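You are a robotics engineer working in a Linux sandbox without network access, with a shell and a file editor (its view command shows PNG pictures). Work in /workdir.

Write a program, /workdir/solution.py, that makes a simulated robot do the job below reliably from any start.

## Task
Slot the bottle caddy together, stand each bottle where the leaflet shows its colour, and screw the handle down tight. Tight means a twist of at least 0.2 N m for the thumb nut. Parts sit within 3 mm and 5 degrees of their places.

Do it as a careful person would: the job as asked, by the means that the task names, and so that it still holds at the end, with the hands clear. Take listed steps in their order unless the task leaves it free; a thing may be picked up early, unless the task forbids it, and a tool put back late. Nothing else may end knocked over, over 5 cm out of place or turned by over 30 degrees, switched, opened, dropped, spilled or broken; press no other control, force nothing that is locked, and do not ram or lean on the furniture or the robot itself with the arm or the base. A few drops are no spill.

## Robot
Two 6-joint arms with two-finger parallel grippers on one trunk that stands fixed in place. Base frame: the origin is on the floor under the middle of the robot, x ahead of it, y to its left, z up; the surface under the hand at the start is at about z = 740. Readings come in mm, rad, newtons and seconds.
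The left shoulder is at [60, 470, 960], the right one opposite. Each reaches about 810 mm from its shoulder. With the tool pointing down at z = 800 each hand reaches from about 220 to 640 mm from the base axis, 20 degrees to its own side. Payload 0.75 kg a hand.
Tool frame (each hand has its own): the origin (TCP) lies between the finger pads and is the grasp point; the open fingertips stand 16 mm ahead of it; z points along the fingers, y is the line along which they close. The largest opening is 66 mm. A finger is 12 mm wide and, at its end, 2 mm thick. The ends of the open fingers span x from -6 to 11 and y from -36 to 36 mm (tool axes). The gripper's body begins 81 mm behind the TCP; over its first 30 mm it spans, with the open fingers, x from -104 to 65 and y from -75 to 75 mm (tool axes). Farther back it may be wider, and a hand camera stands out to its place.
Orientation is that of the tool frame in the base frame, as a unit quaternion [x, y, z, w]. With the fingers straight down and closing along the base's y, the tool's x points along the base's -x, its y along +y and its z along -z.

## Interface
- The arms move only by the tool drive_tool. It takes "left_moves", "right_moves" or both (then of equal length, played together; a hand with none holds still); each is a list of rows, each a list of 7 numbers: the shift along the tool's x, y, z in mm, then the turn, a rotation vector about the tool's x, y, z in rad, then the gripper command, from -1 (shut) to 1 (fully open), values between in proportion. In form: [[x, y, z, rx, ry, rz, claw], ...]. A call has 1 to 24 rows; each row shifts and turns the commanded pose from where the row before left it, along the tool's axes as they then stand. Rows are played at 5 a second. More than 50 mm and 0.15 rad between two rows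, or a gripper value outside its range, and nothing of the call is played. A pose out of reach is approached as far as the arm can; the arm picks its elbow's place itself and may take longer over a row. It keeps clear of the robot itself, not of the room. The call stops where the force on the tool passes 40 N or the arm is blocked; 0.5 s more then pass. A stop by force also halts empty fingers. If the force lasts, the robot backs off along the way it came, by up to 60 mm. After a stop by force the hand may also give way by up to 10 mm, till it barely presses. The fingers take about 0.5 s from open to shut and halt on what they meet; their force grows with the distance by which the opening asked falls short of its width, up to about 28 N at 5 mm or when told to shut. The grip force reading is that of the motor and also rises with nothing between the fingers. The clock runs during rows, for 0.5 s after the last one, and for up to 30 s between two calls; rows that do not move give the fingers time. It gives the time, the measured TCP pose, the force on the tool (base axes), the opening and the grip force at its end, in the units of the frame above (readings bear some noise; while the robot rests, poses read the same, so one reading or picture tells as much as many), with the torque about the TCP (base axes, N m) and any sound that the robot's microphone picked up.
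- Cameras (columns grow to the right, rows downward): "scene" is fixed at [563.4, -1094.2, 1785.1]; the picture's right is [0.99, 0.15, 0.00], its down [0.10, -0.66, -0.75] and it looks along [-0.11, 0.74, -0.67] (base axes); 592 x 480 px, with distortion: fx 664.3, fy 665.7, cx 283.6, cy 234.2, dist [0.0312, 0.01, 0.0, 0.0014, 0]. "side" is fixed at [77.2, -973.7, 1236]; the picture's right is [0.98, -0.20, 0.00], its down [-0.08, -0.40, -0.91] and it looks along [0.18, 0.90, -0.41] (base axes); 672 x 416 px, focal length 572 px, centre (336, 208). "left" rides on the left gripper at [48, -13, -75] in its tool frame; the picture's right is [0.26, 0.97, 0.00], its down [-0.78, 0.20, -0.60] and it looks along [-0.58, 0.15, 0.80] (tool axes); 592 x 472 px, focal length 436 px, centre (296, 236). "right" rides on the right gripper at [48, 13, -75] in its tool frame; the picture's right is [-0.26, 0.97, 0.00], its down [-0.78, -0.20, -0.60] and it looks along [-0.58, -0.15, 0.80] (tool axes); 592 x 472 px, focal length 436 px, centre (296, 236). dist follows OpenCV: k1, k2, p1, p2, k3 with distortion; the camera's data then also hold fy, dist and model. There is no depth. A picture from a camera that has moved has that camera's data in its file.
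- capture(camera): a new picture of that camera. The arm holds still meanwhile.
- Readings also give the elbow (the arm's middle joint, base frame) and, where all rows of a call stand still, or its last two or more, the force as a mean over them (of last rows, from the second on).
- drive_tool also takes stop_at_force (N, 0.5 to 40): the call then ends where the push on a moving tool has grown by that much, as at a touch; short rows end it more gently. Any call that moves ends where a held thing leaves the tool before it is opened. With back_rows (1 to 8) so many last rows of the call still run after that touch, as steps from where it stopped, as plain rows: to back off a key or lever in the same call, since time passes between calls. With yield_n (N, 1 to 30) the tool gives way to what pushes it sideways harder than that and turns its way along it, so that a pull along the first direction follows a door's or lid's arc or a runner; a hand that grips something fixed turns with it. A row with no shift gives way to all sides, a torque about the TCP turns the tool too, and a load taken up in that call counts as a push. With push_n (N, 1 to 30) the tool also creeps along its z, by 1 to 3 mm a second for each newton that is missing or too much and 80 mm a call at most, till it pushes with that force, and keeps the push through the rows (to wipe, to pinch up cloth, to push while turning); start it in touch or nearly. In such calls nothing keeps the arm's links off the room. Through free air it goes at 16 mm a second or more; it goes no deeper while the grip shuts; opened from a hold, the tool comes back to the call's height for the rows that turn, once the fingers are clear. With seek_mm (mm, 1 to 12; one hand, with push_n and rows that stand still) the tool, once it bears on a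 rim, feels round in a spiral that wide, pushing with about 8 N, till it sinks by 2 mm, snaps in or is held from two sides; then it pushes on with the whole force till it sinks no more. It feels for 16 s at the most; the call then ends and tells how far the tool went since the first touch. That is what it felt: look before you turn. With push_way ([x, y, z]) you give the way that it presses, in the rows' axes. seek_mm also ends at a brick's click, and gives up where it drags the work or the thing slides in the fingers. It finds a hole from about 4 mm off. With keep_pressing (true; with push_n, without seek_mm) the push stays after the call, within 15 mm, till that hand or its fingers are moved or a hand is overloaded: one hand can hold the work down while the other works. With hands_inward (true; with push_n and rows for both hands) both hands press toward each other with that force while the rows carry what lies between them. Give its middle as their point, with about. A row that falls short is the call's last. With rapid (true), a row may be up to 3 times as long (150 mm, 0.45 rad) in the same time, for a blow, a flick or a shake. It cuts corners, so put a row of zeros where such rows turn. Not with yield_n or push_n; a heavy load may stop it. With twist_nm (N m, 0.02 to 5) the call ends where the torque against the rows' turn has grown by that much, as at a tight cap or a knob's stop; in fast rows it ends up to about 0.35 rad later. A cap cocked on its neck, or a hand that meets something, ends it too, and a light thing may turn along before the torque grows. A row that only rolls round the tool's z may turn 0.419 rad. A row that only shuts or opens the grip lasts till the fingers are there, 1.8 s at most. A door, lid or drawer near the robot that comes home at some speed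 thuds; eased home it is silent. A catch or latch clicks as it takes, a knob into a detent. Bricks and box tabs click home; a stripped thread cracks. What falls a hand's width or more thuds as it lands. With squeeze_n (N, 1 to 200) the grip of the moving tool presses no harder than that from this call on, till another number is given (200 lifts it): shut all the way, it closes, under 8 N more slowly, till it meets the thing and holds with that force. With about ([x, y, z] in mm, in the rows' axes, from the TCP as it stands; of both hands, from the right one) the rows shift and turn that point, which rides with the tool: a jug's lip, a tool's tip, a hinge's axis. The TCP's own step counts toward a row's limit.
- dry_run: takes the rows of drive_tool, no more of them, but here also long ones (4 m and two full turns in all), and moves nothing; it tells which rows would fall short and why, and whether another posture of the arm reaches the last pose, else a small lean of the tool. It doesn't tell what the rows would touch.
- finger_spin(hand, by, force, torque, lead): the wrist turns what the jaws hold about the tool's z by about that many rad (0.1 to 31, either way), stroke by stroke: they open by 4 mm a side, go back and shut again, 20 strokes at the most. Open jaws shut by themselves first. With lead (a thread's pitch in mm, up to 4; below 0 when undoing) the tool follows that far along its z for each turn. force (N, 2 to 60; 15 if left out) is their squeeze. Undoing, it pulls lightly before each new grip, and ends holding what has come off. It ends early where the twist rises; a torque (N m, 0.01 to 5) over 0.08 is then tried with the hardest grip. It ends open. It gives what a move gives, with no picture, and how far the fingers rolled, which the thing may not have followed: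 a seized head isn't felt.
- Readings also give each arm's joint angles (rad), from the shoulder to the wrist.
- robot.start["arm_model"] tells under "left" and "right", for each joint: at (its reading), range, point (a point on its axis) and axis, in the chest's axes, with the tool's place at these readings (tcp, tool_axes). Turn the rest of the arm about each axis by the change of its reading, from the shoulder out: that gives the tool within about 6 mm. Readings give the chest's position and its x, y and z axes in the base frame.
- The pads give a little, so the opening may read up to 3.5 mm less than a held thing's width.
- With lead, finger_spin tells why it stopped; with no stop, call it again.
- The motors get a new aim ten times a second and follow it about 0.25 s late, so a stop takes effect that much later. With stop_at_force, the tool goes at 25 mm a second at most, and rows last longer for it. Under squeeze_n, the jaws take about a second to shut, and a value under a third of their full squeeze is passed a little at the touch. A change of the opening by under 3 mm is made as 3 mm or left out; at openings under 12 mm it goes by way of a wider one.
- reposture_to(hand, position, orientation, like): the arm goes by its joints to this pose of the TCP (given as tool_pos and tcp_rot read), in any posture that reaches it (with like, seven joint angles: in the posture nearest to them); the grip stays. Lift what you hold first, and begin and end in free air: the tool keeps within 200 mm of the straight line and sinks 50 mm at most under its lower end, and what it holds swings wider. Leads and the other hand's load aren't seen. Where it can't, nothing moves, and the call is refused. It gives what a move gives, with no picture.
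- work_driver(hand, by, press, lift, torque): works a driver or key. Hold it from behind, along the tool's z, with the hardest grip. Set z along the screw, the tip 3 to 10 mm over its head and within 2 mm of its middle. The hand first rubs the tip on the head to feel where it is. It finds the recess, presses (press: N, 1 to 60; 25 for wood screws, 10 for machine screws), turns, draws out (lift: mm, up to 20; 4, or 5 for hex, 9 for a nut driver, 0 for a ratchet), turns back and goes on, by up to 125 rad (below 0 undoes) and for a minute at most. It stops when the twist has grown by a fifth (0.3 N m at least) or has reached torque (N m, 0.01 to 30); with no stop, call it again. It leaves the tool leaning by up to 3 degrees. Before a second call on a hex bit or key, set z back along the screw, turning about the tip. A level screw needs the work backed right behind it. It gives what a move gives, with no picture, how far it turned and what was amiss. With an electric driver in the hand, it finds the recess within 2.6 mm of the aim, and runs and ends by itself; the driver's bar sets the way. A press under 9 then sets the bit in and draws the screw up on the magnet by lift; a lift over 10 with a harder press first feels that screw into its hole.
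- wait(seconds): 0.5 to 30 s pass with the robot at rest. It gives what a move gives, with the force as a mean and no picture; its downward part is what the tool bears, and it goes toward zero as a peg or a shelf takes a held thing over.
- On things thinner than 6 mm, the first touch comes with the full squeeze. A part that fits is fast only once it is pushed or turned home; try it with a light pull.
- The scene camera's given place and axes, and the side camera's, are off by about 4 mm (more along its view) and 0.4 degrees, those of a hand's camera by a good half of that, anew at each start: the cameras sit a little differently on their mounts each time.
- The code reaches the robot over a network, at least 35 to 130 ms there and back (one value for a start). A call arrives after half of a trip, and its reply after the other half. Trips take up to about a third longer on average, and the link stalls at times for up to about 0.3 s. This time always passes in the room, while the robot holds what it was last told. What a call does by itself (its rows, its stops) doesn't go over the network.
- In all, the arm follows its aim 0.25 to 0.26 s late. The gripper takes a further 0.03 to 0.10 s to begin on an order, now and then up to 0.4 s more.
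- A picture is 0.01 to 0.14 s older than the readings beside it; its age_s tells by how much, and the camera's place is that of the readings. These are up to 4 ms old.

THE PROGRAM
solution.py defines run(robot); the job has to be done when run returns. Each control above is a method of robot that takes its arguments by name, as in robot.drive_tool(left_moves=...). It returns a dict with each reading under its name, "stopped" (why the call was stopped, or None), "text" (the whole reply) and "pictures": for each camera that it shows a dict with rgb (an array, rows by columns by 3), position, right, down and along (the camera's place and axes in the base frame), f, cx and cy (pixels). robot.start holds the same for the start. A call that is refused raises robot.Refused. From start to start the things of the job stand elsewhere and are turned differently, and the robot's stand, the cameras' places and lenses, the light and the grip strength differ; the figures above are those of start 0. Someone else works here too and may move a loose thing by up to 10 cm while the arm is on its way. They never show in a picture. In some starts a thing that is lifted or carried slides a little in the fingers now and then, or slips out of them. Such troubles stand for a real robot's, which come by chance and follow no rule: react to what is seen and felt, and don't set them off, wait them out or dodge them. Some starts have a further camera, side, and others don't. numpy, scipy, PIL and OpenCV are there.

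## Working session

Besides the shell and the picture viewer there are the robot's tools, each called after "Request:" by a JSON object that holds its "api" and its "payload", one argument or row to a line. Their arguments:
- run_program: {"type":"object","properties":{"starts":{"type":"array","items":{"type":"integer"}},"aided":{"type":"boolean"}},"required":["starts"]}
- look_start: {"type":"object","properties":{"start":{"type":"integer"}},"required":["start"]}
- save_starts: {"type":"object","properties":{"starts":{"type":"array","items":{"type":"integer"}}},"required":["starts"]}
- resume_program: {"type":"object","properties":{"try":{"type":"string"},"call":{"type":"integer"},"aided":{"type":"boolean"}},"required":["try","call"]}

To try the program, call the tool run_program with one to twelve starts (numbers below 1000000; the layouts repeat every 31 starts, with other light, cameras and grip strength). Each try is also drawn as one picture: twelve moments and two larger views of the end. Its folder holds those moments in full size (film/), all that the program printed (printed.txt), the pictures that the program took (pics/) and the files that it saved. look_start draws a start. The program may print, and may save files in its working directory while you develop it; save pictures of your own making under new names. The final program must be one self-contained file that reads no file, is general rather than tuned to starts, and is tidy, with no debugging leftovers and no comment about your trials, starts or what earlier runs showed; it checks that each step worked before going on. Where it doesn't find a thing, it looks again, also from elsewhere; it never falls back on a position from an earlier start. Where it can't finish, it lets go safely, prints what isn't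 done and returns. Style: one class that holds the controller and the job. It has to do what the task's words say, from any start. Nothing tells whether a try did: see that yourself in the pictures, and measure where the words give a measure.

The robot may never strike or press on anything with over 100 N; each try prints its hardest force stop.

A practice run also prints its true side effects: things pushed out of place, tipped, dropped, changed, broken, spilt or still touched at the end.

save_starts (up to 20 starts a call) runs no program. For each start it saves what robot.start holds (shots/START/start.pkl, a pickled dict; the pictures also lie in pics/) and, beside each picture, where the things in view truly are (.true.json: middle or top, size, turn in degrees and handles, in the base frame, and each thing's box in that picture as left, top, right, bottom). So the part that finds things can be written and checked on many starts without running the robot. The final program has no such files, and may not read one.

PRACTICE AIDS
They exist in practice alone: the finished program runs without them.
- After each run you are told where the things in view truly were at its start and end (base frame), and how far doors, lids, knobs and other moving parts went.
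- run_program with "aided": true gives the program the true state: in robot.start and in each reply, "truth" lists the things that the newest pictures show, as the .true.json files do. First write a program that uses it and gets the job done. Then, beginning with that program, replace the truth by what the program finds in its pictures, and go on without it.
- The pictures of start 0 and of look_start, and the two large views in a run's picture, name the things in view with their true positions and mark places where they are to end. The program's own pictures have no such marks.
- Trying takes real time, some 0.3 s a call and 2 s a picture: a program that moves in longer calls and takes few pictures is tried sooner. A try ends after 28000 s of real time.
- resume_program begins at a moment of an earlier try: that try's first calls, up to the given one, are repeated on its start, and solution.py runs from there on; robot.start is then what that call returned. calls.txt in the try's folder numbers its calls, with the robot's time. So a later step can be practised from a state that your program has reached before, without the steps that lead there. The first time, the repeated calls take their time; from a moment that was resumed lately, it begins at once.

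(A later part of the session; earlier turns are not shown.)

```bash
cd /workdir && sed -n 1,30p src/g_choosing.py && sed -n 1,75p src/b_shapes.py | cut -c1-200; cat dev/off.py | head -60; ls runs/049_start317/pics | tail -5
```

```text
    # ------------------------------------------------------------ choosing grips and places

    def make_seats(self):
        """The places in the caddy, in the leaflet's order."""
        cells = [pose(x, y, FLOOR) for y in (CELL / 2, -CELL / 2) for x in (-CELL, 0, CELL)]
        places = {"middle": [pose(z=FLOOR)], "side": [pose(0, side * CELL, FLOOR) for side in (-1, 1)],
                  "cross": [pose(side * CELL / 2, 0, FLOOR, np.pi / 2) for side in (-1, 1)],
                  **{kind: [cell for cell, shown in zip(cells, self.cells) if shown == paint]
                     for kind, paint in BOTTLES.items()},
                  "handle": [pose(z=WALL_TOP)],
                  "nut": [pose(end * STUD_X, 0, THREAD_TOP) for end in (-1, 1)]}
        seats, parts = [], [(self.frame.shape, np.eye(4), 0)]
        for kind in places:
            for local in places[kind]:
                others = parts + [(shape_of(kind), at, 0) for at in places[kind] if at is not local]
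                seat = seat_for(kind, self.frame, local, HANDLING[kind].entry, HANDLING[kind].stops)
                seat.costs = np.where(grips(kind).rough[:, None], np.inf, seat.costs + crampedness(kind, local, others))
                seats.append(seat)
            parts += [(shape_of(kind), at, 0) for at in places[kind]]
        return seats

    def loose(self, *kinds):
        return [thing for thing in self.known(*kinds) if all(seat.thing is not thing for seat in self.seats)]

    def at_seat(self, thing, seat):
        return (np.abs(self.where(thing) - self.where(seat))[:3, 3] < (15, 15, 60)).all()

    def nearer(self, thing):
        return min(HANDS, key=lambda hand: outreach(self.arms[hand].root, self.where(thing)))
# ---------------------------------------------------------------- shapes

def prism(outline, axis, low, high):
    outline = np.array(outline, float)
    return np.vstack([np.insert(outline, axis, low, 1), np.insert(outline, axis, high, 1)])


def box(x0, x1, y0, y1, z0, z1):
    return prism([(x0, y0), (x1, y0), (x1, y1), (x0, y1)], 2, z0, z1)


def ring(x, y, radius, z, count):
    angle = np.arange(count) * 2 * np.pi / count
    return np.c_[x + radius * np.cos(angle), y + radius * np.sin(angle), np.full(count, z)]


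def facets(corners):
    planes = ConvexHull(corners).equations
    return planes[np.unique(planes.round(4) + 0.0, axis=0, return_index=True)[1]]


def depths(planes, points):
    """Signed distance, never too large, from each point to the nearest of some convex pieces."""
    return (planes[:, :, :3] @ points.T + planes[:, :, 3:]).max(1).min(0)


def solid(pieces=(), turned=(), rims=(), step=3.0, grain=11.0):
    """A shape of convex pieces, turned parts (x, y, profile of radius and height) and sharp rims.

    It holds planes for hiding and clearance, samples of its edges and outlines, and skin points.
    """
    rng = np.random.default_rng(0)
    frusta, outline = [], []
    for x, y, profile in turned:
        for (r0, z0), (r1, z1) in zip(profile, profile[1:]):
            if z1 > z0:
                frusta.append(np.vstack([ring(x, y, r0, z0, 12), ring(x, y, r1, z1, 12)]))
                count = round(np.hypot(r1 - r0, z1 - z0) / step)
                outline += [(x, y, r0 + (r1 - r0) * part, z0 + (z1 - z0) * part, (r0 - r1) / (z1 - z0))
                            for part in (np.arange(count) + 0.5) / max(count, 1)]
    hulls = [*pieces, *frusta]
    planes = [facets(corners) for corners in hulls]
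    points, ways = [np.zeros((0, 3))], [np.zeros((0, 3))]
    for corners, faces in zip(pieces, planes):
        on = np.abs(corners @ faces[:, :3].T + faces[:, 3]) < 1e-4
        for i, j in zip(*np.nonzero(np.triu(on.astype(int) @ on.T >= 2, 1))):
            count = int(norm(corners[j] - corners[i]) / step)
            points.append(corners[i] + np.outer(np.arange(count) + 0.5, corners[j] - corners[i]) / max(count, 1))
            ways.append(np.tile(unit(corners[j] - corners[i]), (count, 1)))
    most = max(map(len, planes))
    planes = np.array([np.resize(faces, (most, 4)) for faces in planes])
    points, ways = np.vstack(points), np.vstack(ways)
    side = unit(np.cross(ways, [0.3, 0.5, 0.81]))
    buried = [depths(planes, points + 0.3 * (side * np.cos(a) + np.cross(ways, side) * np.sin(a))) < 1e-6
              for a in np.arange(0, 360, 10) * DEG]
    sharp = np.mean(buried, 0) < 0.45
    points, ways = points[sharp], ways[sharp]
    for x, y, radius, z in rims:
        circle = ring(x, y, radius, z, max(12, int(2 * np.pi * radius / step)))
        points, ways = np.vstack([points, circle]), np.vstack([ways, unit(np.cross(UP, circle - [x, y, z]))])
    skin = []
    for corners in hulls:
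        triangles = corners[ConvexHull(corners).simplices]
        areas = norm(np.cross(triangles[:, 1] - triangles[:, 0], triangles[:, 2] - triangles[:, 0]), axis=1) / 2
        chosen = np.searchsorted(np.cumsum(areas), np.arange(grain ** 2 / 2, areas.sum(), grain ** 2))
        skin.append(np.einsum("nk,nki->ni", rng.dirichlet([1, 1, 1], len(chosen)), triangles[chosen]))
    corners = np.vstack(hulls)
    middle = (corners.min(0) + corners.max(0)) / 2
    skin = rng.permutation(np.vstack(skin))
    return SimpleNamespace(planes=planes, points=points, ways=ways, outline=np.reshape(outline, (-1, 5)), skin=skin,
                           hulls=hulls, corners=corners, low=corners.min(0), high=corners.max(0), middle=middle,
                           radius=norm(corners - middle, axis=1).max(), paints=[], halo=[], round=not pieces,
                           feelers=np.vstack([skin, corners, points[::max(1, int(grain / step))]]))


"""offline helpers: replay logged pictures through the filter"""
import os
os.environ['OMP_NUM_THREADS']='1'
import pickle,sys,time,glob,collections
src=''.join(open('/workdir/src/'+f).read() for f in sorted(os.listdir('/workdir/src')) if f.endswith('.py'))
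open('/tmp/core.py','w').write(src)
exec(compile(src,'/tmp/core.py','exec'),globals())
cv2.setNumThreads(1)
np.set_printoptions(precision=2,suppress=True,linewidth=180,legacy='1.25')
TRUTH=pickle.load(open('/workdir/dev/truth.pkl','rb'))
class Replay:
    Refused=KeyError
    def __init__(s,start): s.start=pickle.load(open(f'/workdir/shots/{start}/start.pkl','rb'))
    def capture(s,camera): return {'pictures':{camera:s.pic}}
def load(c,l):
    c.reading=l['r'];c.robot.pic=l['pic'];v=c.snap(l['cam']);v.rgb=l['pic']['rgb'];return v
def kind_of(n):
    for k in('frame','stand','middle','side','cross','cider','bitter','ginger','handle','nut'):
        if k in n: return k
def seed(c,things,sd=1.):
    things=[t for t in things if t['centre'][1]>-600]
    m=[t for t in things if 'middle' in t['name']][0];x=[t for t in things if 'cross' in t['name']][0]
    S=pose(*m['centre'][:2],740,m['yaw']*DEG)
    if (inv(S)@np.r_[x['centre'],1])[1]<0: S=S@pose(yaw=np.pi)
    c.anchor(c.stand,None,S,resting('stand',sd,.01))
    for t in things:
        k=kind_of(t['name'])
        if k and k not in BOARDS+('stand',):
            th=[x for x in c.things if x.kind==k and x.lost][0]
            c.anchor(th,None,pose(*t['centre'][:2],740,t['yaw']*DEG*(k not in ROUND)),resting(k,sd,.01))
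def draw(v,results,sc=1,mask=False):
    im=cv2.resize(v.rgb[:,:,::-1].copy(),None,fx=sc,fy=sc,interpolation=cv2.INTER_CUBIC)
    if mask:
        m=cv2.resize(v.mask.astype(np.uint8),None,fx=sc,fy=sc,interpolation=0);im[cv2.morphologyEx(m,cv2.MORPH_GRADIENT,np.ones((2,2)))>0]=(255,0,255)
    for r in results:
        for u,w in zip(r.pixels,r.weight): cv2.circle(im,tuple(((u+.5)*sc).astype(int)),1 if sc>=2 else 0,(0,int(255*w),int(255*(1-w))),-1)
    return cv2.rotate(im,cv2.ROTATE_180)
def sheet(ims,n,name='a'):
    ims=list(ims)
    while len(ims)%n: ims.append(ims[0]*0)
    cv2.imwrite(f'/workdir/view/{name}.png',np.vstack([np.hstack(ims[i:i+n]) for i in range(0,len(ims),n)]))
def moves(run):
    f=open(glob.glob(f'/workdir/runs/{run}/moves.pkl')[0],'rb');o=[]
    try:
        while 1:o.append(pickle.load(f))
    except EOFError: return o
916_left.png
924_left.json
924_left.png
931_left.json
931_left.png
```

```bash
cd /workdir && sed -n 75,253p src/b_shapes.py | cut -c1-200
```

```text
def painted(shape, *paints, halo=()):
    """Adds colour probes, each a paint with the heights between which it lies, and points that lack the first."""
    shape.halo = halo
    for name, low, high in paints:
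        points = shape.middle + 0.9 * (shape.skin - shape.middle) if shape.radius < 40 else shape.skin
        shape.paints.append((name, points[(points[:, 2] >= low) & (points[:, 2] <= high)][:60]))
    return shape


FEET, FLOOR, CLEAT_TOP, WALL_TOP, THREAD_TOP, STUD_TOP, STUD_X = 3.3, 11.3, 75.8, 165.0, 185.6, 188.0, 111.0
CELL, BOARD_HEIGHT, HANDLE_HEIGHT, NUT_HEIGHT = 68.0, 62.0, 14.5, 14.0
HANDLE_TOP = WALL_TOP + HANDLE_HEIGHT
STAND_PITCH, STAND_FLOOR = 38.0, 8.0
STAND_SLOTS = [pose(0, place * STAND_PITCH, STAND_FLOOR) for place in range(-2, 3)]
BOARDS = ("middle", "side", "cross")
BOTTLES = {"cider": "yellow", "bitter": "red", "ginger": "blue"}
SLATS, ROUND = (*BOARDS, "handle"), (*BOTTLES, "nut")
# The pose of a bottle that lies on its side, from the point under its middle.
FALLEN = pose(-72, 0, 27.5, pitch=np.pi / 2)
# The caps in the leaflet's view from above, row by row, in the frame of the sheet's lower edge.
DOTS = np.array([(0.5 * up, y, 1 + 0.866 * up) for up in (61, 32) for y in (-99, -128, -157)])


def frame_shape():
    pieces = [box(-117, 117, -82, 82, FEET, FLOOR)]
    gable = [(-82, FLOOR), (82, FLOOR), (82, CLEAT_TOP), (18, WALL_TOP), (-18, WALL_TOP), (-82, CLEAT_TOP)]
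    for end in (-1, 1):
        pieces.append(prism(gable, 0, end * 105, end * 117))
        for side, (a, b) in product((-1, 1), ((3.4, CELL - 3.4), (CELL + 3.4, 82))):
            cleat = np.vstack([box(99, 105, a, b, FLOOR, CLEAT_TOP - 4),
                               box(101.1, 105, a + 2.5, b - 2.5, CLEAT_TOP, CLEAT_TOP)[:4]])
            pieces.append(cleat * [end, side, 1])
    studs = [(end * STUD_X, 0, [(2.9, WALL_TOP), (2.9, STUD_TOP - 4), (2.2, STUD_TOP)]) for end in (-1, 1)]
    return painted(solid(pieces, studs, grain=14), ("wood", 0, WALL_TOP))


def board_shape(kind):
    """A board with its origin under its middle. Cross boards are slotted from below, others from above."""
    cross = kind == "cross"
    half, slots = (81.8, (-CELL, 0, CELL)) if cross else (104.4, (-CELL / 2, CELL / 2))
    cuts = [-half, *(slot + way * 3.65 for slot in slots for way in (-1, 1)), half]
    outlines = [[(a + 2.4, 62), (b - 2.4, 62), (b, 59.3), (b, 30.6), (a, 30.6), (a, 59.3)]
                for a, b in zip(cuts[::2], cuts[1::2])]
    outlines.append([(-half, 30.6), (half, 30.6), (half, 2.6), (half - 2.4, 0), (2.4 - half, 0), (-half, 2.6)])
    pieces = [prism([(x, BOARD_HEIGHT - z if cross else z) for x, z in outline], 1, -3, 3) for outline in outlines]
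    return painted(solid(pieces), ({"cross": "brown", "side": "green", "middle": "wood"}[kind], 40, 60))


def stand_shape():
    ribs = [box(-70, 70, k * STAND_PITCH + side * 3.75, k * STAND_PITCH + side * 9.75, STAND_FLOOR, 22)
            for k in range(-2, 3) for side in (-1, 1)]
    return painted(solid([box(-70, 70, -92, 92, 0, STAND_FLOOR), *ribs], grain=25), ("brown", 4, 23))


def bottle_shape(kind):
    core = [(25.5, 0), (27.8, 4), (28, 88), (24, 101), (14.5, 117), (12, 128), (12, 138.4), (14.9, 138.4),
            (13.4, 143.7), (12, 144.9)]
    rims = [(0, 0, 27.9, 3.4), (0, 0, 15, 138.4), (0, 0, 13.5, 143.8), (0, 0, 12.1, 145)]
    shape, heights = solid([], [(0, 0, core)], rims, 2.4, 9), np.r_[4:86:3, 86:126, 126:137:2]
    glass = PchipInterpolator([4, 84, 92, 98, 104, 110, 116, 122, 128, 137],
                              [27.9, 28.3, 27.2, 26.1, 23, 19.6, 16.2, 14, 13.2, 12.4])
    shape.outline = np.c_[np.zeros((len(heights), 2)), glass(heights), heights, -glass(heights, 1)]
    return painted(shape, (BOTTLES[kind], 139, 146), (kind, 80, 115), halo=ring(0, 0, 27, 141, 12))


@cache
def shape_of(kind):
    if kind in BOTTLES:
        return bottle_shape(kind)
    if kind in BOARDS:
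        return board_shape(kind)
    if kind == "handle":
        holes = [(end * STUD_X, 0, 3.7, z) for end in (-1, 1) for z in (0, HANDLE_HEIGHT)]
        halo = np.array(list(product(range(-110, 111, 44), (-30, 30), [7])))
        return painted(solid([box(-124, 124, -12, 12, 0, HANDLE_HEIGHT)], rims=holes), ("wood", 1, 16), halo=halo)
    if kind == "nut":
        rims = [(0, 0, 11.95, NUT_HEIGHT), (0, 0, 3.25, NUT_HEIGHT), (0, 0, 13, 12.8), (0, 0, 13, 5.2)]
        shape = solid([], [(0, 0, [(7, 0), (7, 5.2), (12.9, 5.2), (12.9, 12.8), (11.9, NUT_HEIGHT)])], rims, 1.5, 6)
        shape.outline = shape.outline[shape.outline[:, 4] == 0]
        return painted(shape, ("brass", 5, 15), halo=ring(0, 0, 26, 9, 12))
    if kind == "leaflet":
        return solid([prism([(0, 0), (150, 263), (153, 261), (3, 0)], 1, -210, 210)], step=6, grain=40)
    if kind == "room":
        housings = [box(-20, 154, side * 376, side * 564, 833, 995) for side in (-1, 1)]
        return solid([box(-200, 175, -800, 800, 500, 835), *housings], step=2000, grain=500)
    if kind == "table":
        return solid([box(0, 1000, -900, 900, 500, TABLE - 4)], step=2000, grain=500)
    if kind == "berth":
        return solid([box(-117, 117, -82, 82, 0, 1)], step=5, grain=9)
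    return {"frame": frame_shape, "stand": stand_shape}[kind]()


def joined(parts):
    """One shape of several that have flat faces, each given with its pose."""
    whole = solid([carry(at, hull) for shape, at in parts for hull in shape.hulls], step=4, grain=40)
    whole.paints = [(name, carry(at, points[:20])) for shape, at in parts for name, points in shape.paints]
    return whole


@cache
def finger_shape(side):
    """A finger with its pad in the plane y = 0, and the edges of it that its own camera sees."""
    def section(z, x0, x1, y0, y1):
        return box(x0, x1, side * y0, side * y1, z, z)[:4]
    waist, heel = section(-12, -12, 14, 0, 14), section(-50, -25, 22, 6, 30)
    shape = solid([np.vstack([section(16, -2, 8.5, 0, 2.5), waist]), np.vstack([waist, heel]),
                   np.vstack([heel, section(-81, -18, 18, 8, 30)])], step=8, grain=12)
    lines = [((8.554, 2.94, 14), (15.853, 18.403, -22), 24), ((-2.246, 0.109, 14), (-17.305, 4.27, -28), 24),
             ((4, -0.087, 15.857), (-3, -0.029, 15.62), 6)]
    shape.marks = np.vstack([np.linspace(a, b, count) for a, b, count in lines]) * [1, side, 1]
    shape.mark_ways = unit(np.vstack([[np.subtract(b, a)] * count for a, b, count in lines]) * [1, side, 1])
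    return shape


@cache
def arm_shapes(hand):
    """Upper arm, forearm, wrist and gripper body, in the frames that links() gives."""
    y = -13 * SIDE[hand]
    gripper = [box(-20, 18, -75, 75, -102, -76), box(-26, 22, -26, 26, -150, -102),
               box(-106, -26, -25, 25, -142, -94), box(18, 65, y - 12, y + 12, -94, -71)]
    return [solid(pieces, step=grain, grain=grain) for pieces, grain in (
        ([box(-70, 30, -35, 35, 0, 330)], 60), ([box(-25, 25, -35, 35, -25, 300)], 30),
        ([box(-28, 28, -32, 32, -25, 50)], 20), (gripper, 14))]


def arm_parts(hand, root, q, width):
    """The shapes of an arm with their poses, the two fingers and the gripper's body last."""
    frames, shapes = links(root, q), arm_shapes(hand)
    fingers = [(finger_shape(side), frames[5] @ pose(y=side * width / 2)) for side in (-1, 1)]
    return [*zip(shapes, (frames[1], frames[2], frames[4])), *fingers, (shapes[3], frames[5])]


def hand_parts(hand, tool, width):
    """The shapes of a hand and its wrist, with their poses."""
    fingers = [(finger_shape(side), tool @ pose(y=side * width / 2)) for side in (-1, 1)]
    return [*fingers, (arm_shapes(hand)[3], tool), (arm_shapes(hand)[2], tool @ pose(z=-HAND, yaw=np.pi / 4))]


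def hides(shape, points, eye, margin=-0.08):
    """Which points the shape hides from the eye, all given in the shape's own frame."""
    ray = eye - points
    along = np.clip(((shape.middle - points) * ray).sum(1) / (ray * ray).sum(1), 0, 1)
    hidden = norm(points + along[:, None] * ray - shape.middle, axis=1) < shape.radius + 2
    if hidden.any():
        near = shape.planes[:, :, :3] @ points[hidden].T + shape.planes[:, :, 3:] - margin
        far = (shape.planes[:, :, :3] @ eye + shape.planes[:, :, 3] - margin)[:, :, None]
        crossing = near / (near - far + 1e-12)
        enter = np.where(near > 0, np.where(far > 0, 2, crossing), 0).max(1)
        leave = np.where((far > 0) & (near <= 0), crossing, 1).min(1)
        hidden[hidden] = (enter < leave).any(0)
    return hidden


def distance(shape, at, points, enough):
    """The least distance from points to a shape at a pose, up to enough."""
    local = (points - at[:3, 3]) @ at[:3, :3]
    bounds = np.maximum(shape.low - local, local - shape.high).max(1)
    close = bounds < max(enough, 0)
    return min(enough, np.maximum(depths(shape.planes, local[close]), bounds[close]).min()) if close.any() else enough


def clearance(parts, obstacles, enough=50.0):
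    """The least distance, up to enough, from parts (shape, pose) to obstacles (shape, pose, allowance)."""
    middles = np.array([carry(at, shape.middle) for shape, at in parts])
    radii = np.array([shape.radius for shape, _ in parts])
    feelers = [carry(at, shape.feelers) for shape, at in parts]
    least = enough
    for shape, at, allowance in obstacles:
        local = (middles - at[:3, 3]) @ at[:3, :3]
        gaps = norm(np.maximum(np.maximum(shape.low - local, local - shape.high), 0), axis=1) - radii
        for index in np.nonzero(gaps - allowance < least)[0]:
            gap = distance(shape, at, feelers[index], least + allowance)
            if gap < 20:
                gap = distance(*parts[index], carry(at, shape.corners), gap)
            least = gap - allowance
    return least
```

```bash
cd /workdir && cat > dev/endcheck.py <<'EOF'
import re, sys, numpy as np
from scipy.optimize import least_squares
def check(text):
    for line in text.strip().splitlines():
        start, rest = line.split(':', 1)
        items = [(m[0].strip(), np.array(eval(m[1])), float(m[2])) for m in re.findall(r'([a-z ]+) middle (\[[^\]]*\]), turned (-?[\d.]+)', rest)]
        f = [i for i in items if i[0] == 'caddy frame'][0]
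        def errs(x):
            a = np.radians(x[2]); R = np.array([[np.cos(a), np.sin(a)], [-np.sin(a), np.cos(a)]]); out = []
            for n, p, t in items:
                q = R @ (p[:2] - x[:2]); d = (t - x[2] + 45) % 90 - 45; s = np.sign(q)
                if n == 'side board': e = q - s * [0, 68]; z = 783
                elif n == 'middle board': e = q; z = 783
                elif n == 'caddy frame': e = q; z = 834
                elif n == 'cross board': e = q - s * [34, 0]; z = 783
                elif n == 'handle bar': e = q; z = 912
                elif n == 'thumb nut': e = q - s * [111, 0]; d = 0; z = 927
                elif 'bottle' in n: e = q - [round(q[0] / 68) * 68, s[1] * 34]; d = 0; z = 824
                else: continue
                out.append((n.split()[-1], e, p[2] - z, d, q, n[0]))
            return out
        x = least_squares(lambda x: np.concatenate([np.r_[o[1], o[3]] * (1 if o[0] in ('frame', 'nut') else 0.6) for o in errs(x) if o[0] not in ('bottle', 'bar')]), [*f[1][:2], f[2]]).x
        worst = {}
        for k, e, dz, d, q, c in errs(x):
            w = worst.get(k, (0, 0)); worst[k] = (max(w[0], np.linalg.norm([*e, dz])), max(w[1], abs(d)))
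        cells = sorted((int(np.sign(o[4][1])), round(o[4][0] / 68), o[5]) for o in errs(x) if o[0] == 'bottle')
        print(start, ' '.join(f'{k} {v[0]:.1f}mm/{v[1]:.0f}' for k, v in worst.items() if k != 'frame'), ''.join(c[2] for c in cells), [round(float(np.linalg.norm(o[1])), 1) for o in errs(x) if o[0] == 'bottle'])
check(sys.stdin.read())
EOF
python dev/endcheck.py < /tmp/e049.txt
```

```text
316 board 0.9mm/1 bottle 1.5mm/0 bar 0.1mm/0 nut 0.4mm/0 bcggcb [1.0, 1.5, 1.0, 0.6, 1.3, 1.0]
317 board 0.9mm/1 bottle 3.2mm/0 bar 1.4mm/0 nut 0.3mm/0 bcggcb [1.9, 0.8, 0.8, 0.7, 3.2, 0.6]
318 board 0.6mm/1 bottle 1.5mm/0 bar 1.1mm/0 nut 0.3mm/0 bcggcb [1.3, 0.1, 1.5, 1.5, 0.9, 0.5]
319 board 0.8mm/1 bottle 1.8mm/0 bar 1.4mm/0 nut 0.6mm/0 bcggcb [0.9, 0.4, 1.8, 0.6, 0.2, 0.9]
320 board 0.8mm/1 bottle 2.1mm/0 bar 1.2mm/0 nut 0.5mm/0 bcggcb [1.5, 1.4, 0.8, 2.1, 0.9, 0.7]
321 board 0.7mm/0 bottle 1.5mm/0 bar 1.4mm/0 nut 0.3mm/0 bcggcb [1.5, 1.5, 1.3, 0.6, 1.5, 1.1]
322 board 0.8mm/1 bottle 2.1mm/0 bar 1.3mm/1 nut 0.4mm/0 bcggcb [2.1, 0.6, 0.4, 0.6, 0.9, 1.2]
323 board 0.8mm/0 bottle 1.8mm/0 bar 0.8mm/0 nut 0.7mm/0 bcggcb [0.6, 1.1, 1.4, 1.1, 1.8, 1.0]
```

```bash
cd /workdir && python - <<'EOF'
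import cv2, numpy as np
fs=['06_880s','07_1089s','08_1354s','09_1672s']
ims=[cv2.imread(f'runs/049_start320/film/{f}.png') for f in fs]
print(ims[0].shape)
cv2.imwrite('view/a.png',np.vstack([np.hstack(ims[:2]),np.hstack(ims[2:])]))
EOF
cat dev/lk.py | head -50; cat dev/dbg.py | head -80
```

```text
(400, 640, 3)
from off import *
exec(open('/workdir/dev/dbg.py').read());np.set_printoptions(precision=2)
class Stub:
    Refused=KeyError
    def capture(s,camera): return {'pictures':{camera:s.pic}}
def looks(run):
    f=open((glob.glob(f'/workdir/runs/{run}*/looks.pkl')+glob.glob(f'/workdir/dev/keep/{run}*/looks.pkl'))[0],'rb');out=[]
    try:
        while 1: out.append(pickle.load(f))
    except (EOFError,pickle.UnpicklingError): pass
    r=Stub();r.start=out[0];return r,out[1:]
def at(r,l):
    c=Caddy(r);thaw(c,l['state'] if isinstance(l,dict) else open(l,'rb').read())
    if isinstance(l,dict): r.pic={**l['pic'],'rgb':cv2.imdecode(l['pic']['rgb'],1)}
    return c
def show(r,l,sc=1,learn=True):
    c=at(r,l);v=c.look(l['hand']) if learn else c.snap(l['hand']);v.rgb=r.pic['rgb']
    return c,draw(v,[x for x in (c.compare(v,t) for t in c.known() if t.kind!='leaflet') if x],sc)
def overlay(c,v,items,sc=1,crop=None):
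    im=cv2.resize(v.rgb[:,:,::-1].copy(),None,fx=sc,fy=sc,interpolation=cv2.INTER_CUBIC);back=inv(c.camera(v))
    for shape,a,col in items:
        p,_=edge_samples(v,shape,back@a,[])
        for u in project(v,carry(back@a,p)): cv2.circle(im,tuple(((u+.5)*sc).astype(int)),1 if sc>=2 else 0,col,-1)
    return cv2.rotate(im,cv2.ROTATE_180)
def peek(r,l,kinds):
    c=at(r,l);v=c.look(l['hand']);v.rgb=r.pic['rgb'];return overlay(c,v,[(t.shape,c.where(t),(255,0,255)) for t in c.known(*kinds)])
import pickle, io, time, zlib, base64, traceback
np.set_printoptions(precision=1, suppress=True, linewidth=200, legacy='1.25')
KINDS = ("frame", "stand", "leaflet", *BOARDS, *BOTTLES, "handle", "nut")
class Pk(pickle.Pickler):
    def persistent_id(s, o):
        if isinstance(o, SimpleNamespace) and hasattr(o, 'planes'): return [k for k in KINDS if shape_of(k) is o][0]
class Un(pickle.Unpickler):
    def persistent_load(s, k): return shape_of(k)
def freeze(c):
    b = io.BytesIO(); d = {k: v for k, v in vars(c).items() if k in ('rng', 'covariance', 'arms', 'things', 'frame', 'stand', 'leaflet', 'cells', 'table', 'site', 'seats', 'snags', 'venture', 'stand_moved')}
    d['reading'] = {k: v for k, v in c.reading.items() if k not in ('pictures', 'arm_model', 'truth')}
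    Pk(b).dump(d); return zlib.compress(b.getvalue())
def thaw(c, b): vars(c).update(Un(io.BytesIO(zlib.decompress(b))).load())
class Spy:
    def __init__(s, robot):
        s.robot, s.start, s.Refused, s.n, s.out, s.pic, s.truth = robot, robot.start, robot.Refused, 0, open('log.txt', 'w'), None, None
    def say(s, *a): print(f'[{s.n}]', *a, file=s.out, flush=True)
    def __getattr__(s, name):
        def call(**k):
            r = getattr(s.robot, name)(**k); s.n += 1
            if name == 'capture': s.pic = r['pictures'][k['camera']]; s.truth = r.get('truth')
            else:
                h = k.get('hand') or ('left' if 'left_moves' in k else 'right')
                extra = [l for l in r['text'].split('\n') if not l.startswith(('left_', 'right_', 't:', 'chest', 'left joints', 'right joints', 'stops so', 'stopped in'))]
                s.say('   ', name[:6], h[0], len(k.get(h + '_moves', [])), {a: b for a, b in k.items() if a not in ('left_moves', 'right_moves', 'hand', 'position', 'orientation', 'like')} or '',
                      f"t{r['t']:.0f}", np.array(r[h + '_tool_pos']), 'F', np.array(r[h + '_contact_force']), 'Mz', r[h + '_moment'][2], 'g', r[h + '_grip_force'], 'w', r[h + '_width'], 'STOP ' + str(r['stopped']) if r['stopped'] else '', ' | '.join(extra)[:400])
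            return r
        return call
class Debug(Caddy):
    def __init__(s, robot):
        robot = Spy(robot)
        if RESUME: now = robot.start; robot.start = pickle.loads(base64.b64decode(RESUME[0])); robot.n = RESUME[2]
        Caddy.__init__(s, robot)
        if RESUME: thaw(s, base64.b64decode(RESUME[1])); s.reading = {**s.reading, **now}
        s.say = s.robot.say; s.looks = open('looks.pkl', 'wb'); s.count = 0; s.notes = []
        pickle.dump({k: v for k, v in robot.start.items() if k != 'pictures'} | {'pictures': {h: {**p, 'rgb': p['rgb'][:, :, :0]} for h, p in robot.start['pictures'].items() if h in HANDS}}, s.looks)
    def drive(s, hand, aims, *p, **k):
        q0 = s.joints(hand); ok = Caddy.drive(s, hand, aims, *p, **k); a = s.arms[hand]
        with open('moves.pkl', 'ab') as f: pickle.dump(dict(call=s.robot.n, hand=hand, q0=q0, q=s.joints(hand), cmd=np.array([inverse(shoulder(hand), x) for x in aims]), goal=a.goal, way=a.way, lag=a.lag, held=a.held and a.held.kind, ok=ok, F=s.reading[hand + '_contact_force'], push=s.pushing), f)
        return ok
    pushing = 'claw'
    def follow(s, hand, path, push=None, **k):
        s.pushing = push; r = Caddy.follow(s, hand, path, push, **k); s.pushing = 'claw'; return r
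    def snap(s, hand):
        state = freeze(s); v = Caddy.snap(s, hand); p = s.robot.pic
        pickle.dump(dict(hand=hand, call=s.robot.n, state=state, truth=s.robot.truth, pic={**p, 'rgb': cv2.imencode('.png', p['rgb'])[1]}), s.looks); s.looks.flush()
        v.number = s.count; s.count += 1; return v
    def look(s, hand):
        before = {t.slot: s.where(t) for t in s.known()}; s.notes = []; v = Caddy.look(s, hand); held = [a.held for a in s.arms.values() if a.held]
        s.say(f'  look#{v.number} {hand[0]}', ' '.join(s.notes), '| moved', [f"{t.kind[:3]}{step_between(before[t.slot], s.where(t)) * IN_MM}" for t in s.known() if t.slot in before and (t in held or norm(step_between(before[t.slot], s.where(t)) * IN_MM) > 2.5)]); return v
    def compare(s, v, t, *a, **k):
        r = Caddy.compare(s, v, t, *a, **k)
        if r and (s.last is None or r.fit > s.last.fit): s.last = r
        return r
    last = None
    def study(s, v, t):
        s.last = None; ok = Caddy.study(s, v, t)
        if s.last and (s.last.count > 40 or ok): s.notes.append(f"{'' if ok else '!'}{t.kind[:3]}{100 * s.last.fit:.0f}/{100 * s.last.colour:.0f}")
        return ok
    def misfit(s, t, at):
        r = Caddy.misfit(s, t, at); s.say('  misfit', t.kind, f'h{at[2, 3] - 740:.0f}', np.array(r), f'tilt {tilt(s.where(t)) / DEG:.1f}'); return r
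def traced(name):
    def method(s, *a, **k):
        def show(x):
            if hasattr(x, 'grip'): return f"{x.thing.kind}{x.thing.slot} {x.hand} lean{np.degrees(np.arcsin(np.clip(norm(x.grip[:2, 2]), 0, 1))):.0f} cost{x.cost:.0f} at{s.where(x.thing)[:2, 3]}"
            if hasattr(x, 'kind'): return f"{x.kind}{s.where(x)[:3, 3] if x.local is not None else ''}"
            return x if isinstance(x, str) else ''
        s.say(name.upper(), *map(show, a))
        if name in ('recover', 'fill', 'park', 'drag', 'screw', 'deliver', 'make_workplace', 'centre', 'retrieve', 'hand_over'): open(f'state_{s.robot.n}_{name}.bin', 'wb').write(freeze(s))
        try: r = getattr(Caddy, name)(s, *a, **k)
        except RuntimeError as e: s.say(name, 'RAISED', e); raise
        if name == 'twist': TW.append(r)
        if r is not None: s.say(name, '->', r)
        return r
    if hasattr(Caddy, name): setattr(Debug, name, method)
for name in ('survey', 'fill', 'park', 'pick', 'deliver', 'drag', 'stand_up', 'find', 'screw', 'make_workplace', 'centre', 'recover', 'twist', 'draw_out_stand', 'retrieve', 'hand_over', 'bring', 'take_hold'): traced(name)
def report(c):
    c.robot.capture(camera='scene'); T = c.robot.truth
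    out = []
    for seat in c.seats:
```

View /workdir/view/a.png

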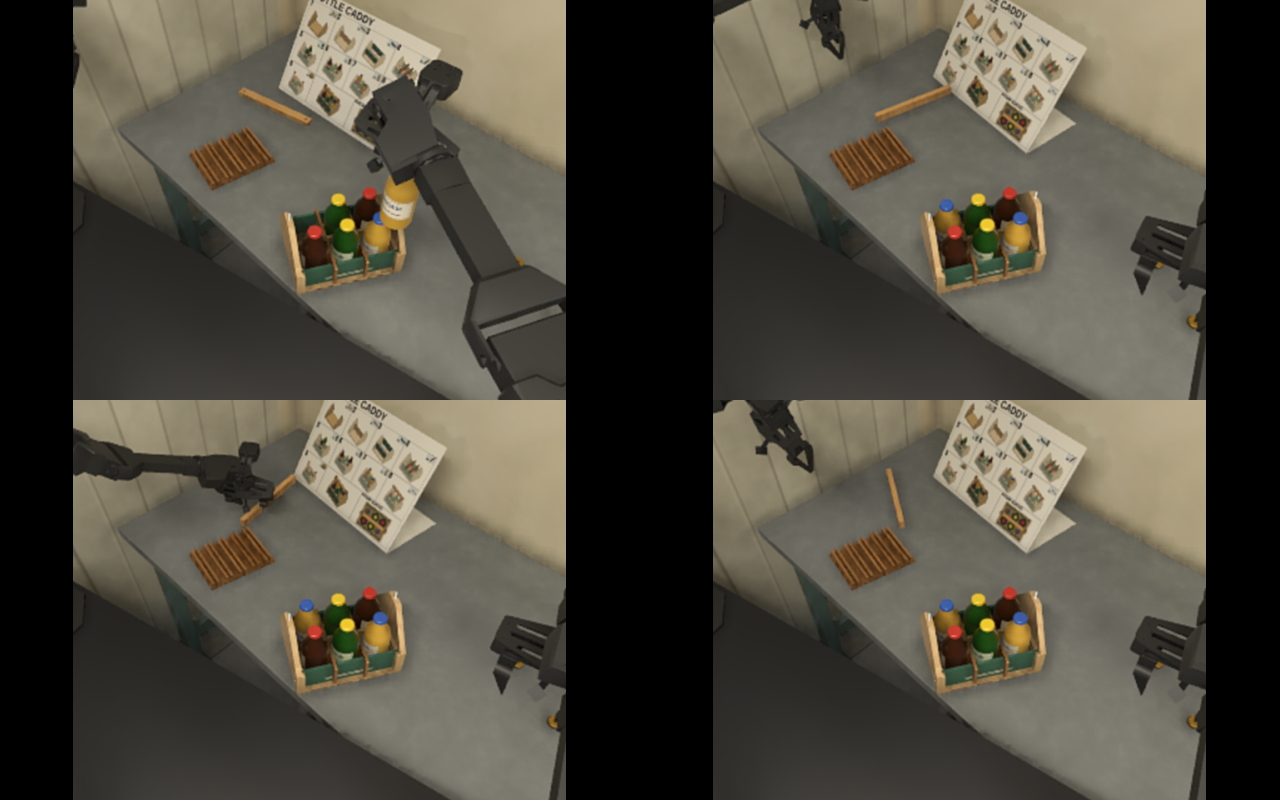

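```bash
cd /workdir && sed -n 78,140p dev/dbg.py; cat dev/mk.py; cp solution.py dev/solution_v7.py; awk '$2>925 && $2<1100' runs/049_start320/calls.txt | grep capture | tr '\n' ';'; ls runs/049_start320/pics | grep png | awk -F_ '$1>560 && $1<760' | tr '\n' ' '; cat runs/049_start320/pics/$(ls runs/049_start320/pics | grep json | sed -n 100p)
```

```text
    c.robot.capture(camera='scene'); T = c.robot.truth
    out = []
    for seat in c.seats:
        if seat.thing and seat.kind in BOTTLES:
            e = (seat.thing.local - seat.local)[:2, 3]; x = f'{e[0]:.1f},{e[1]:.1f}'
            if T:
                f = [t for t in T if 'frame' in t['name']][0]; F = pose(*f['centre'][:2], 740, heading(c.where(c.frame)) + wrap(f['yaw'] * DEG - heading(c.where(c.frame)), np.pi))
                d = min(((carry(inv(F), t['centre']) - seat.local[:3, 3])[:2] for t in T if seat.kind in t['name']), key=norm, default=[99, 99]); x += f'|{d[0]:.1f},{d[1]:.1f}'
            out.append(x)
    print('bottles', '  '.join(out), 'twists', TW)
TW = []
def run(robot):
    c = Debug(robot); t0 = time.process_time()
    try: MAIN(c)
    except Exception as e: t = '/'.join(f'{f.name}:{f.lineno}' for f in traceback.extract_tb(e.__traceback__)[2:] if f.name != 'method') + ' ' + repr(e); print(t); c.say(t)
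    finally:
        open('state_end.bin', 'wb').write(freeze(c)); report(c); print('calls', c.robot.n, 'looks', c.count, 'cpu', round(time.process_time() - t0))
MAIN = lambda c: c.work()
RESUME = None
"""mk.py [extra.py ...]: builds solution.py from src plus dev extras"""
import os,sys
src=''.join(open('/workdir/src/'+f).read() for f in sorted(os.listdir('/workdir/src')) if f.endswith('.py'))
for f in sys.argv[1:]: src+='\n\n'+open('/workdir/dev/'+f).read()
compile(src,'solution','exec');open('/workdir/solution.py','w').write(src);print(len(src.splitlines()),'lines')
575 942.7 s capture;579 950.8 s capture;583 964.6 s capture;590 983.6 s capture;598 997.7 s capture;600 1000.2 s capture;602 1002.4 s capture;604 1004.5 s capture;606 1009.5 s capture;608 1013.5 s capture;610 1016.5 s capture;614 1021.5 s capture;616 1023.9 s capture;618 1026.1 s capture;620 1028.2 s capture;622 1033.4 s capture;624 1037.4 s capture;626 1040.1 s capture;630 1051.3 s capture;637 1069.9 s capture;641 1077.9 s capture;644 1084.8 s capture;647 1088.7 s capture;649 1092.8 s capture;651 1095.3 s capture;653 1097.6 s capture;561_left.png 562_right.png 564_left.png 565_right.png 567_left.png 568_right.png 570_left.png 571_right.png 573_left.png 574_right.png 577_left.png 578_right.png 582_right.png 586_right.png 591_left.png 592_right.png 594_left.png 595_right.png 597_left.png 598_right.png 600_left.png 601_right.png 603_left.png 604_right.png 606_left.png 607_right.png 609_left.png 610_right.png 613_left.png 614_right.png 618_left.png 626_left.png 630_left.png 634_left.png 642_left.png 650_left.png 652_left.png 654_left.png 656_left.png 658_left.png 660_left.png 662_left.png 666_right.png 668_right.png 670_right.png 672_right.png 675_right.png 677_right.png 679_right.png 683_left.png 690_left.png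 694_left.png 697_left.png 701_left.png 703_left.png 705_left.png 707_left.png 709_left.png 711_left.png 713_left.png 715_left.png 718_right.png 720_right.png 722_right.png 724_right.png 726_right.png 728_right.png 730_right.png 735_left.png 739_left.png 741_left.png 743_left.png 745_left.png 747_left.png 749_left.png 751_left.png 753_left.png 756_right.png 758_right.png {"position": [380.9, 416.4, 1155.1], "right": [0.9187, 0.3945, -0.0185], "down": [0.3324, -0.7473, 0.5752], "along": [0.2131, -0.5347, -0.8177], "f": 436.2, "cx": 296.0, "cy": 236.0, "age_s": 0.126}
```

```bash
cd /workdir && python - <<'EOF'
import cv2, numpy as np
fs='618_left 626_left 630_left 634_left 642_left 650_left 652_left 654_left 656_left 683_left 690_left 694_left'.split()
ims=[]
for f in fs:
    im=cv2.rotate(cv2.imread(f'runs/049_start320/pics/{f}.png'),cv2.ROTATE_180); im=cv2.resize(im,None,fx=.7,fy=.7); cv2.putText(im,f,(5,20),0,.6,(0,255,255),2); ims.append(im)
cv2.imwrite('view/a.png',np.vstack([np.hstack(ims[i:i+4]) for i in (0,4,8)]))
EOF
sed -n '560,604p' runs/049_start320/calls.txt | tr '\n' ';'
```

```text
560 908.6 s capture;561 910.4 s drive_tool;562 912.4 s drive_tool;563 912.4 s capture;564 912.9 s capture;565 920.1 s drive_tool;566 921.2 s drive_tool;567 924.4 s drive_tool;568 924.5 s capture;569 927.1 s drive_tool;570 928.7 s drive_tool;571 929.9 s drive_tool;572 931.9 s drive_tool;573 938.3 s drive_tool;574 942.7 s drive_tool;575 942.7 s capture;576 944.1 s drive_tool;577 949.6 s drive_tool;578 950.8 s drive_tool;579 950.8 s capture;580 958.0 s drive_tool;581 963.4 s drive_tool;582 964.6 s drive_tool;583 964.6 s capture;584 967.3 s drive_tool;585 968.7 s drive_tool;586 970.0 s drive_tool;587 972.0 s drive_tool;588 980.8 s drive_tool;589 983.6 s drive_tool;590 983.6 s capture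;591 986.2 s drive_tool;592 987.5 s drive_tool;593 988.9 s drive_tool;594 990.9 s drive_tool;595 992.9 s drive_tool;596 996.6 s drive_tool;597 997.6 s drive_tool;598 997.7 s capture;599 1000.2 s drive_tool;600 1000.2 s capture;601 1002.3 s drive_tool;602 1002.4 s capture;603 1004.5 s drive_tool;604 1004.5 s capture;
```

View /workdir/view/a.png

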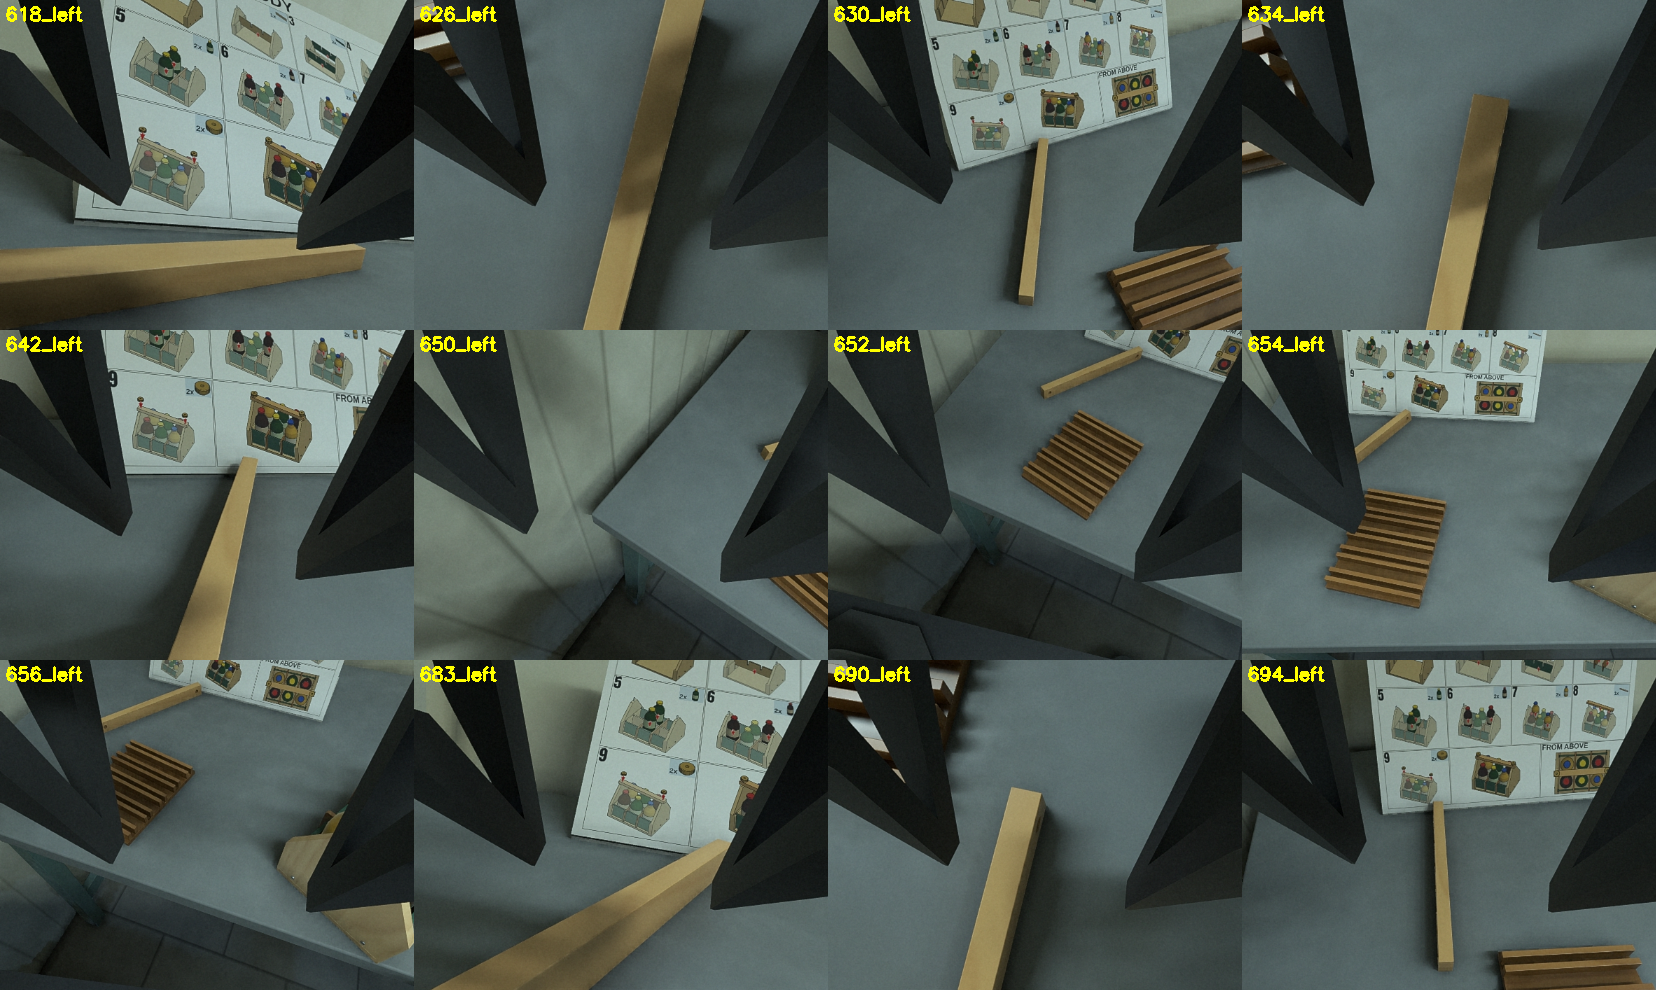

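```bash
cd /workdir && python dev/mk.py dbg.py
```

```text
2596 lines
```

Request:
{"api": "run_program", "payload": {
  "starts": [317,320],
  "aided": true
}}

```text
start 317: the program ran to its end; ended at 1378 s after 822 calls; force stops 0; side effects: none; picture: runs/050_start317/film.png
truly, at the start (base frame, mm): caddy frame middle [458.0, -24.0, 834.0], turned -86.0 degrees; side board middle [279.0, 288.0, 779.0], turned -85.0 degrees; side board middle [317.0, 291.0, 779.0], turned -85.0 degrees; middle board middle [355.0, 294.0, 779.0], turned -85.0 degrees; cross board middle [393.0, 297.0, 779.0], turned -85.0 degrees; cross board middle [431.0, 300.0, 779.0], turned -85.0 degrees; bitter stubby bottle middle [335.0, -408.0, 812.0], turned 102.0 degrees; bitter stubby bottle middle [527.0, -456.0, 812.0], turned -75.0 degrees; cider stubby bottle middle [569.0, -207.0, 812.0], turned -79.0 degrees; cider stubby bottle middle [285.0, -88.0, 812.0], turned -173.0 degrees; ginger stubby bottle middle [447.0, -216.0, 812.0], turned -84.0 degrees; ginger stubby bottle middle [499.0, -358.0, 812.0], turned -80.0 degrees; handle bar middle [544.0, 263.0, 747.0], turned -85.0 degrees; thumb nut middle [276.0, 109.0, 747.0], turned -36.0 degrees; thumb nut middle [574.0, 78.0, 747.0], turned -166.0 degrees; board stand middle [355.0, 294.0, 751.0], turned -85.0 degrees
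truly, at the end (base frame, mm): caddy frame middle [340.0, -47.0, 834.0], turned -92.0 degrees; side board middle [272.0, -44.0, 783.0], turned -92.0 degrees; side board middle [409.0, -50.0, 783.0], turned -93.0 degrees; middle board middle [341.0, -47.0, 783.0], turned -92.0 degrees; cross board middle [339.0, -81.0, 783.0], turned -2.0 degrees; cross board middle [342.0, -14.0, 783.0], turned -2.0 degrees; bitter stubby bottle middle [310.0, 22.0, 824.0], turned 142.0 degrees; bitter stubby bottle middle [370.0, -117.0, 824.0], turned -3.0 degrees; cider stubby bottle middle [307.0, -46.0, 824.0], turned -66.0 degrees; cider stubby bottle middle [375.0, -47.0, 824.0], turned -130.0 degrees; ginger stubby bottle middle [304.0, -113.0, 824.0], turned 32.0 degrees; ginger stubby bottle middle [376.0, 19.0, 824.0], turned -23.0 degrees; handle bar middle [340.0, -47.0, 912.0], turned -93.0 degrees; thumb nut middle [345.0, 64.0, 927.0], turned -130.0 degrees; thumb nut middle [336.0, -158.0, 927.0], turned 126.0 degrees; board stand middle [358.0, 294.0, 751.0], turned -85.0 degrees
The caddy is assembled, filled and screwed tight.
bottles -1.0,0.2|-1.2,1.0  1.1,0.3|0.2,1.0  0.6,-0.9|0.9,-1.6  0.3,0.6|0.1,1.6  0.8,-1.2|0.8,-0.3  -0.1,0.3|-0.8,0.3 twists [0.33, 0.38]
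calls 822 looks 316 cpu 198

start 320: the program ran to its end; ended at 1357 s after 788 calls; force stops 0; side effects: hb stubby ginger on the floor; picture: runs/050_start320/film.png
truly, at the start (base frame, mm): caddy frame middle [544.0, -16.0, 834.0], turned -166.0 degrees; side board middle [420.0, 315.0, 779.0], turned -116.0 degrees; side board middle [454.0, 298.0, 779.0], turned -116.0 degrees; middle board middle [488.0, 282.0, 779.0], turned -116.0 degrees; cross board middle [523.0, 265.0, 779.0], turned -116.0 degrees; cross board middle [557.0, 248.0, 779.0], turned -116.0 degrees; bitter stubby bottle middle [606.0, -218.0, 812.0], turned 76.0 degrees; bitter stubby bottle middle [304.0, -318.0, 812.0], turned 34.0 degrees; cider stubby bottle middle [308.0, -421.0, 812.0], turned 54.0 degrees; cider stubby bottle middle [564.0, -321.0, 812.0], turned -147.0 degrees; ginger stubby bottle middle [351.0, 96.0, 812.0], turned -43.0 degrees; ginger stubby bottle middle [340.0, -209.0, 812.0], turned -133.0 degrees; handle bar middle [715.0, 300.0, 747.0], turned 88.0 degrees; thumb nut middle [489.0, -181.0, 747.0], turned 78.0 degrees; thumb nut middle [412.0, -155.0, 747.0], turned 175.0 degrees; board stand middle [488.0, 282.0, 751.0], turned -116.0 degrees
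truly, at the end (base frame, mm): caddy frame middle [378.0, -92.0, 834.0], turned 134.0 degrees; side board middle [427.0, -44.0, 783.0], turned -46.0 degrees; side board middle [329.0, -139.0, 783.0], turned -46.0 degrees; middle board middle [378.0, -92.0, 783.0], turned -46.0 degrees; cross board middle [401.0, -116.0, 783.0], turned -136.0 degrees; cross board middle [355.0, -67.0, 783.0], turned 44.0 degrees; bitter stubby bottle middle [307.0, -66.0, 824.0], turned 164.0 degrees; bitter stubby bottle middle [449.0, -116.0, 824.0], turned -44.0 degrees; cider stubby bottle middle [402.0, -68.0, 824.0], turned 97.0 degrees; cider stubby bottle middle [353.0, -115.0, 824.0], turned -104.0 degrees; ginger stubby bottle middle [-81.0, 566.0, 27.0], turned -100.0 degrees; ginger stubby bottle middle [401.0, -163.0, 824.0], turned -133.0 degrees; handle bar middle [715.0, 300.0, 747.0], turned 88.0 degrees; thumb nut middle [381.0, -513.0, 747.0], turned 33.0 degrees; thumb nut middle [440.0, -435.0, 747.0], turned 100.0 degrees
Trouble: can't find the ginger
Trouble: can't find the ginger
Trouble: can't find the ginger
Trouble: can't find the ginger
Trouble: can't find the ginger
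Not in place: ginger, handle, nut, nut.
bottles 0.0,-0.2|-0.6,-0.1  -0.9,1.4|-0.8,0.0  -0.6,0.1|-1.4,0.4  0.6,0.6|-0.0,1.0  -1.1,0.2|-0.9,1.2 twists []
calls 788 looks 346 cpu 232
```

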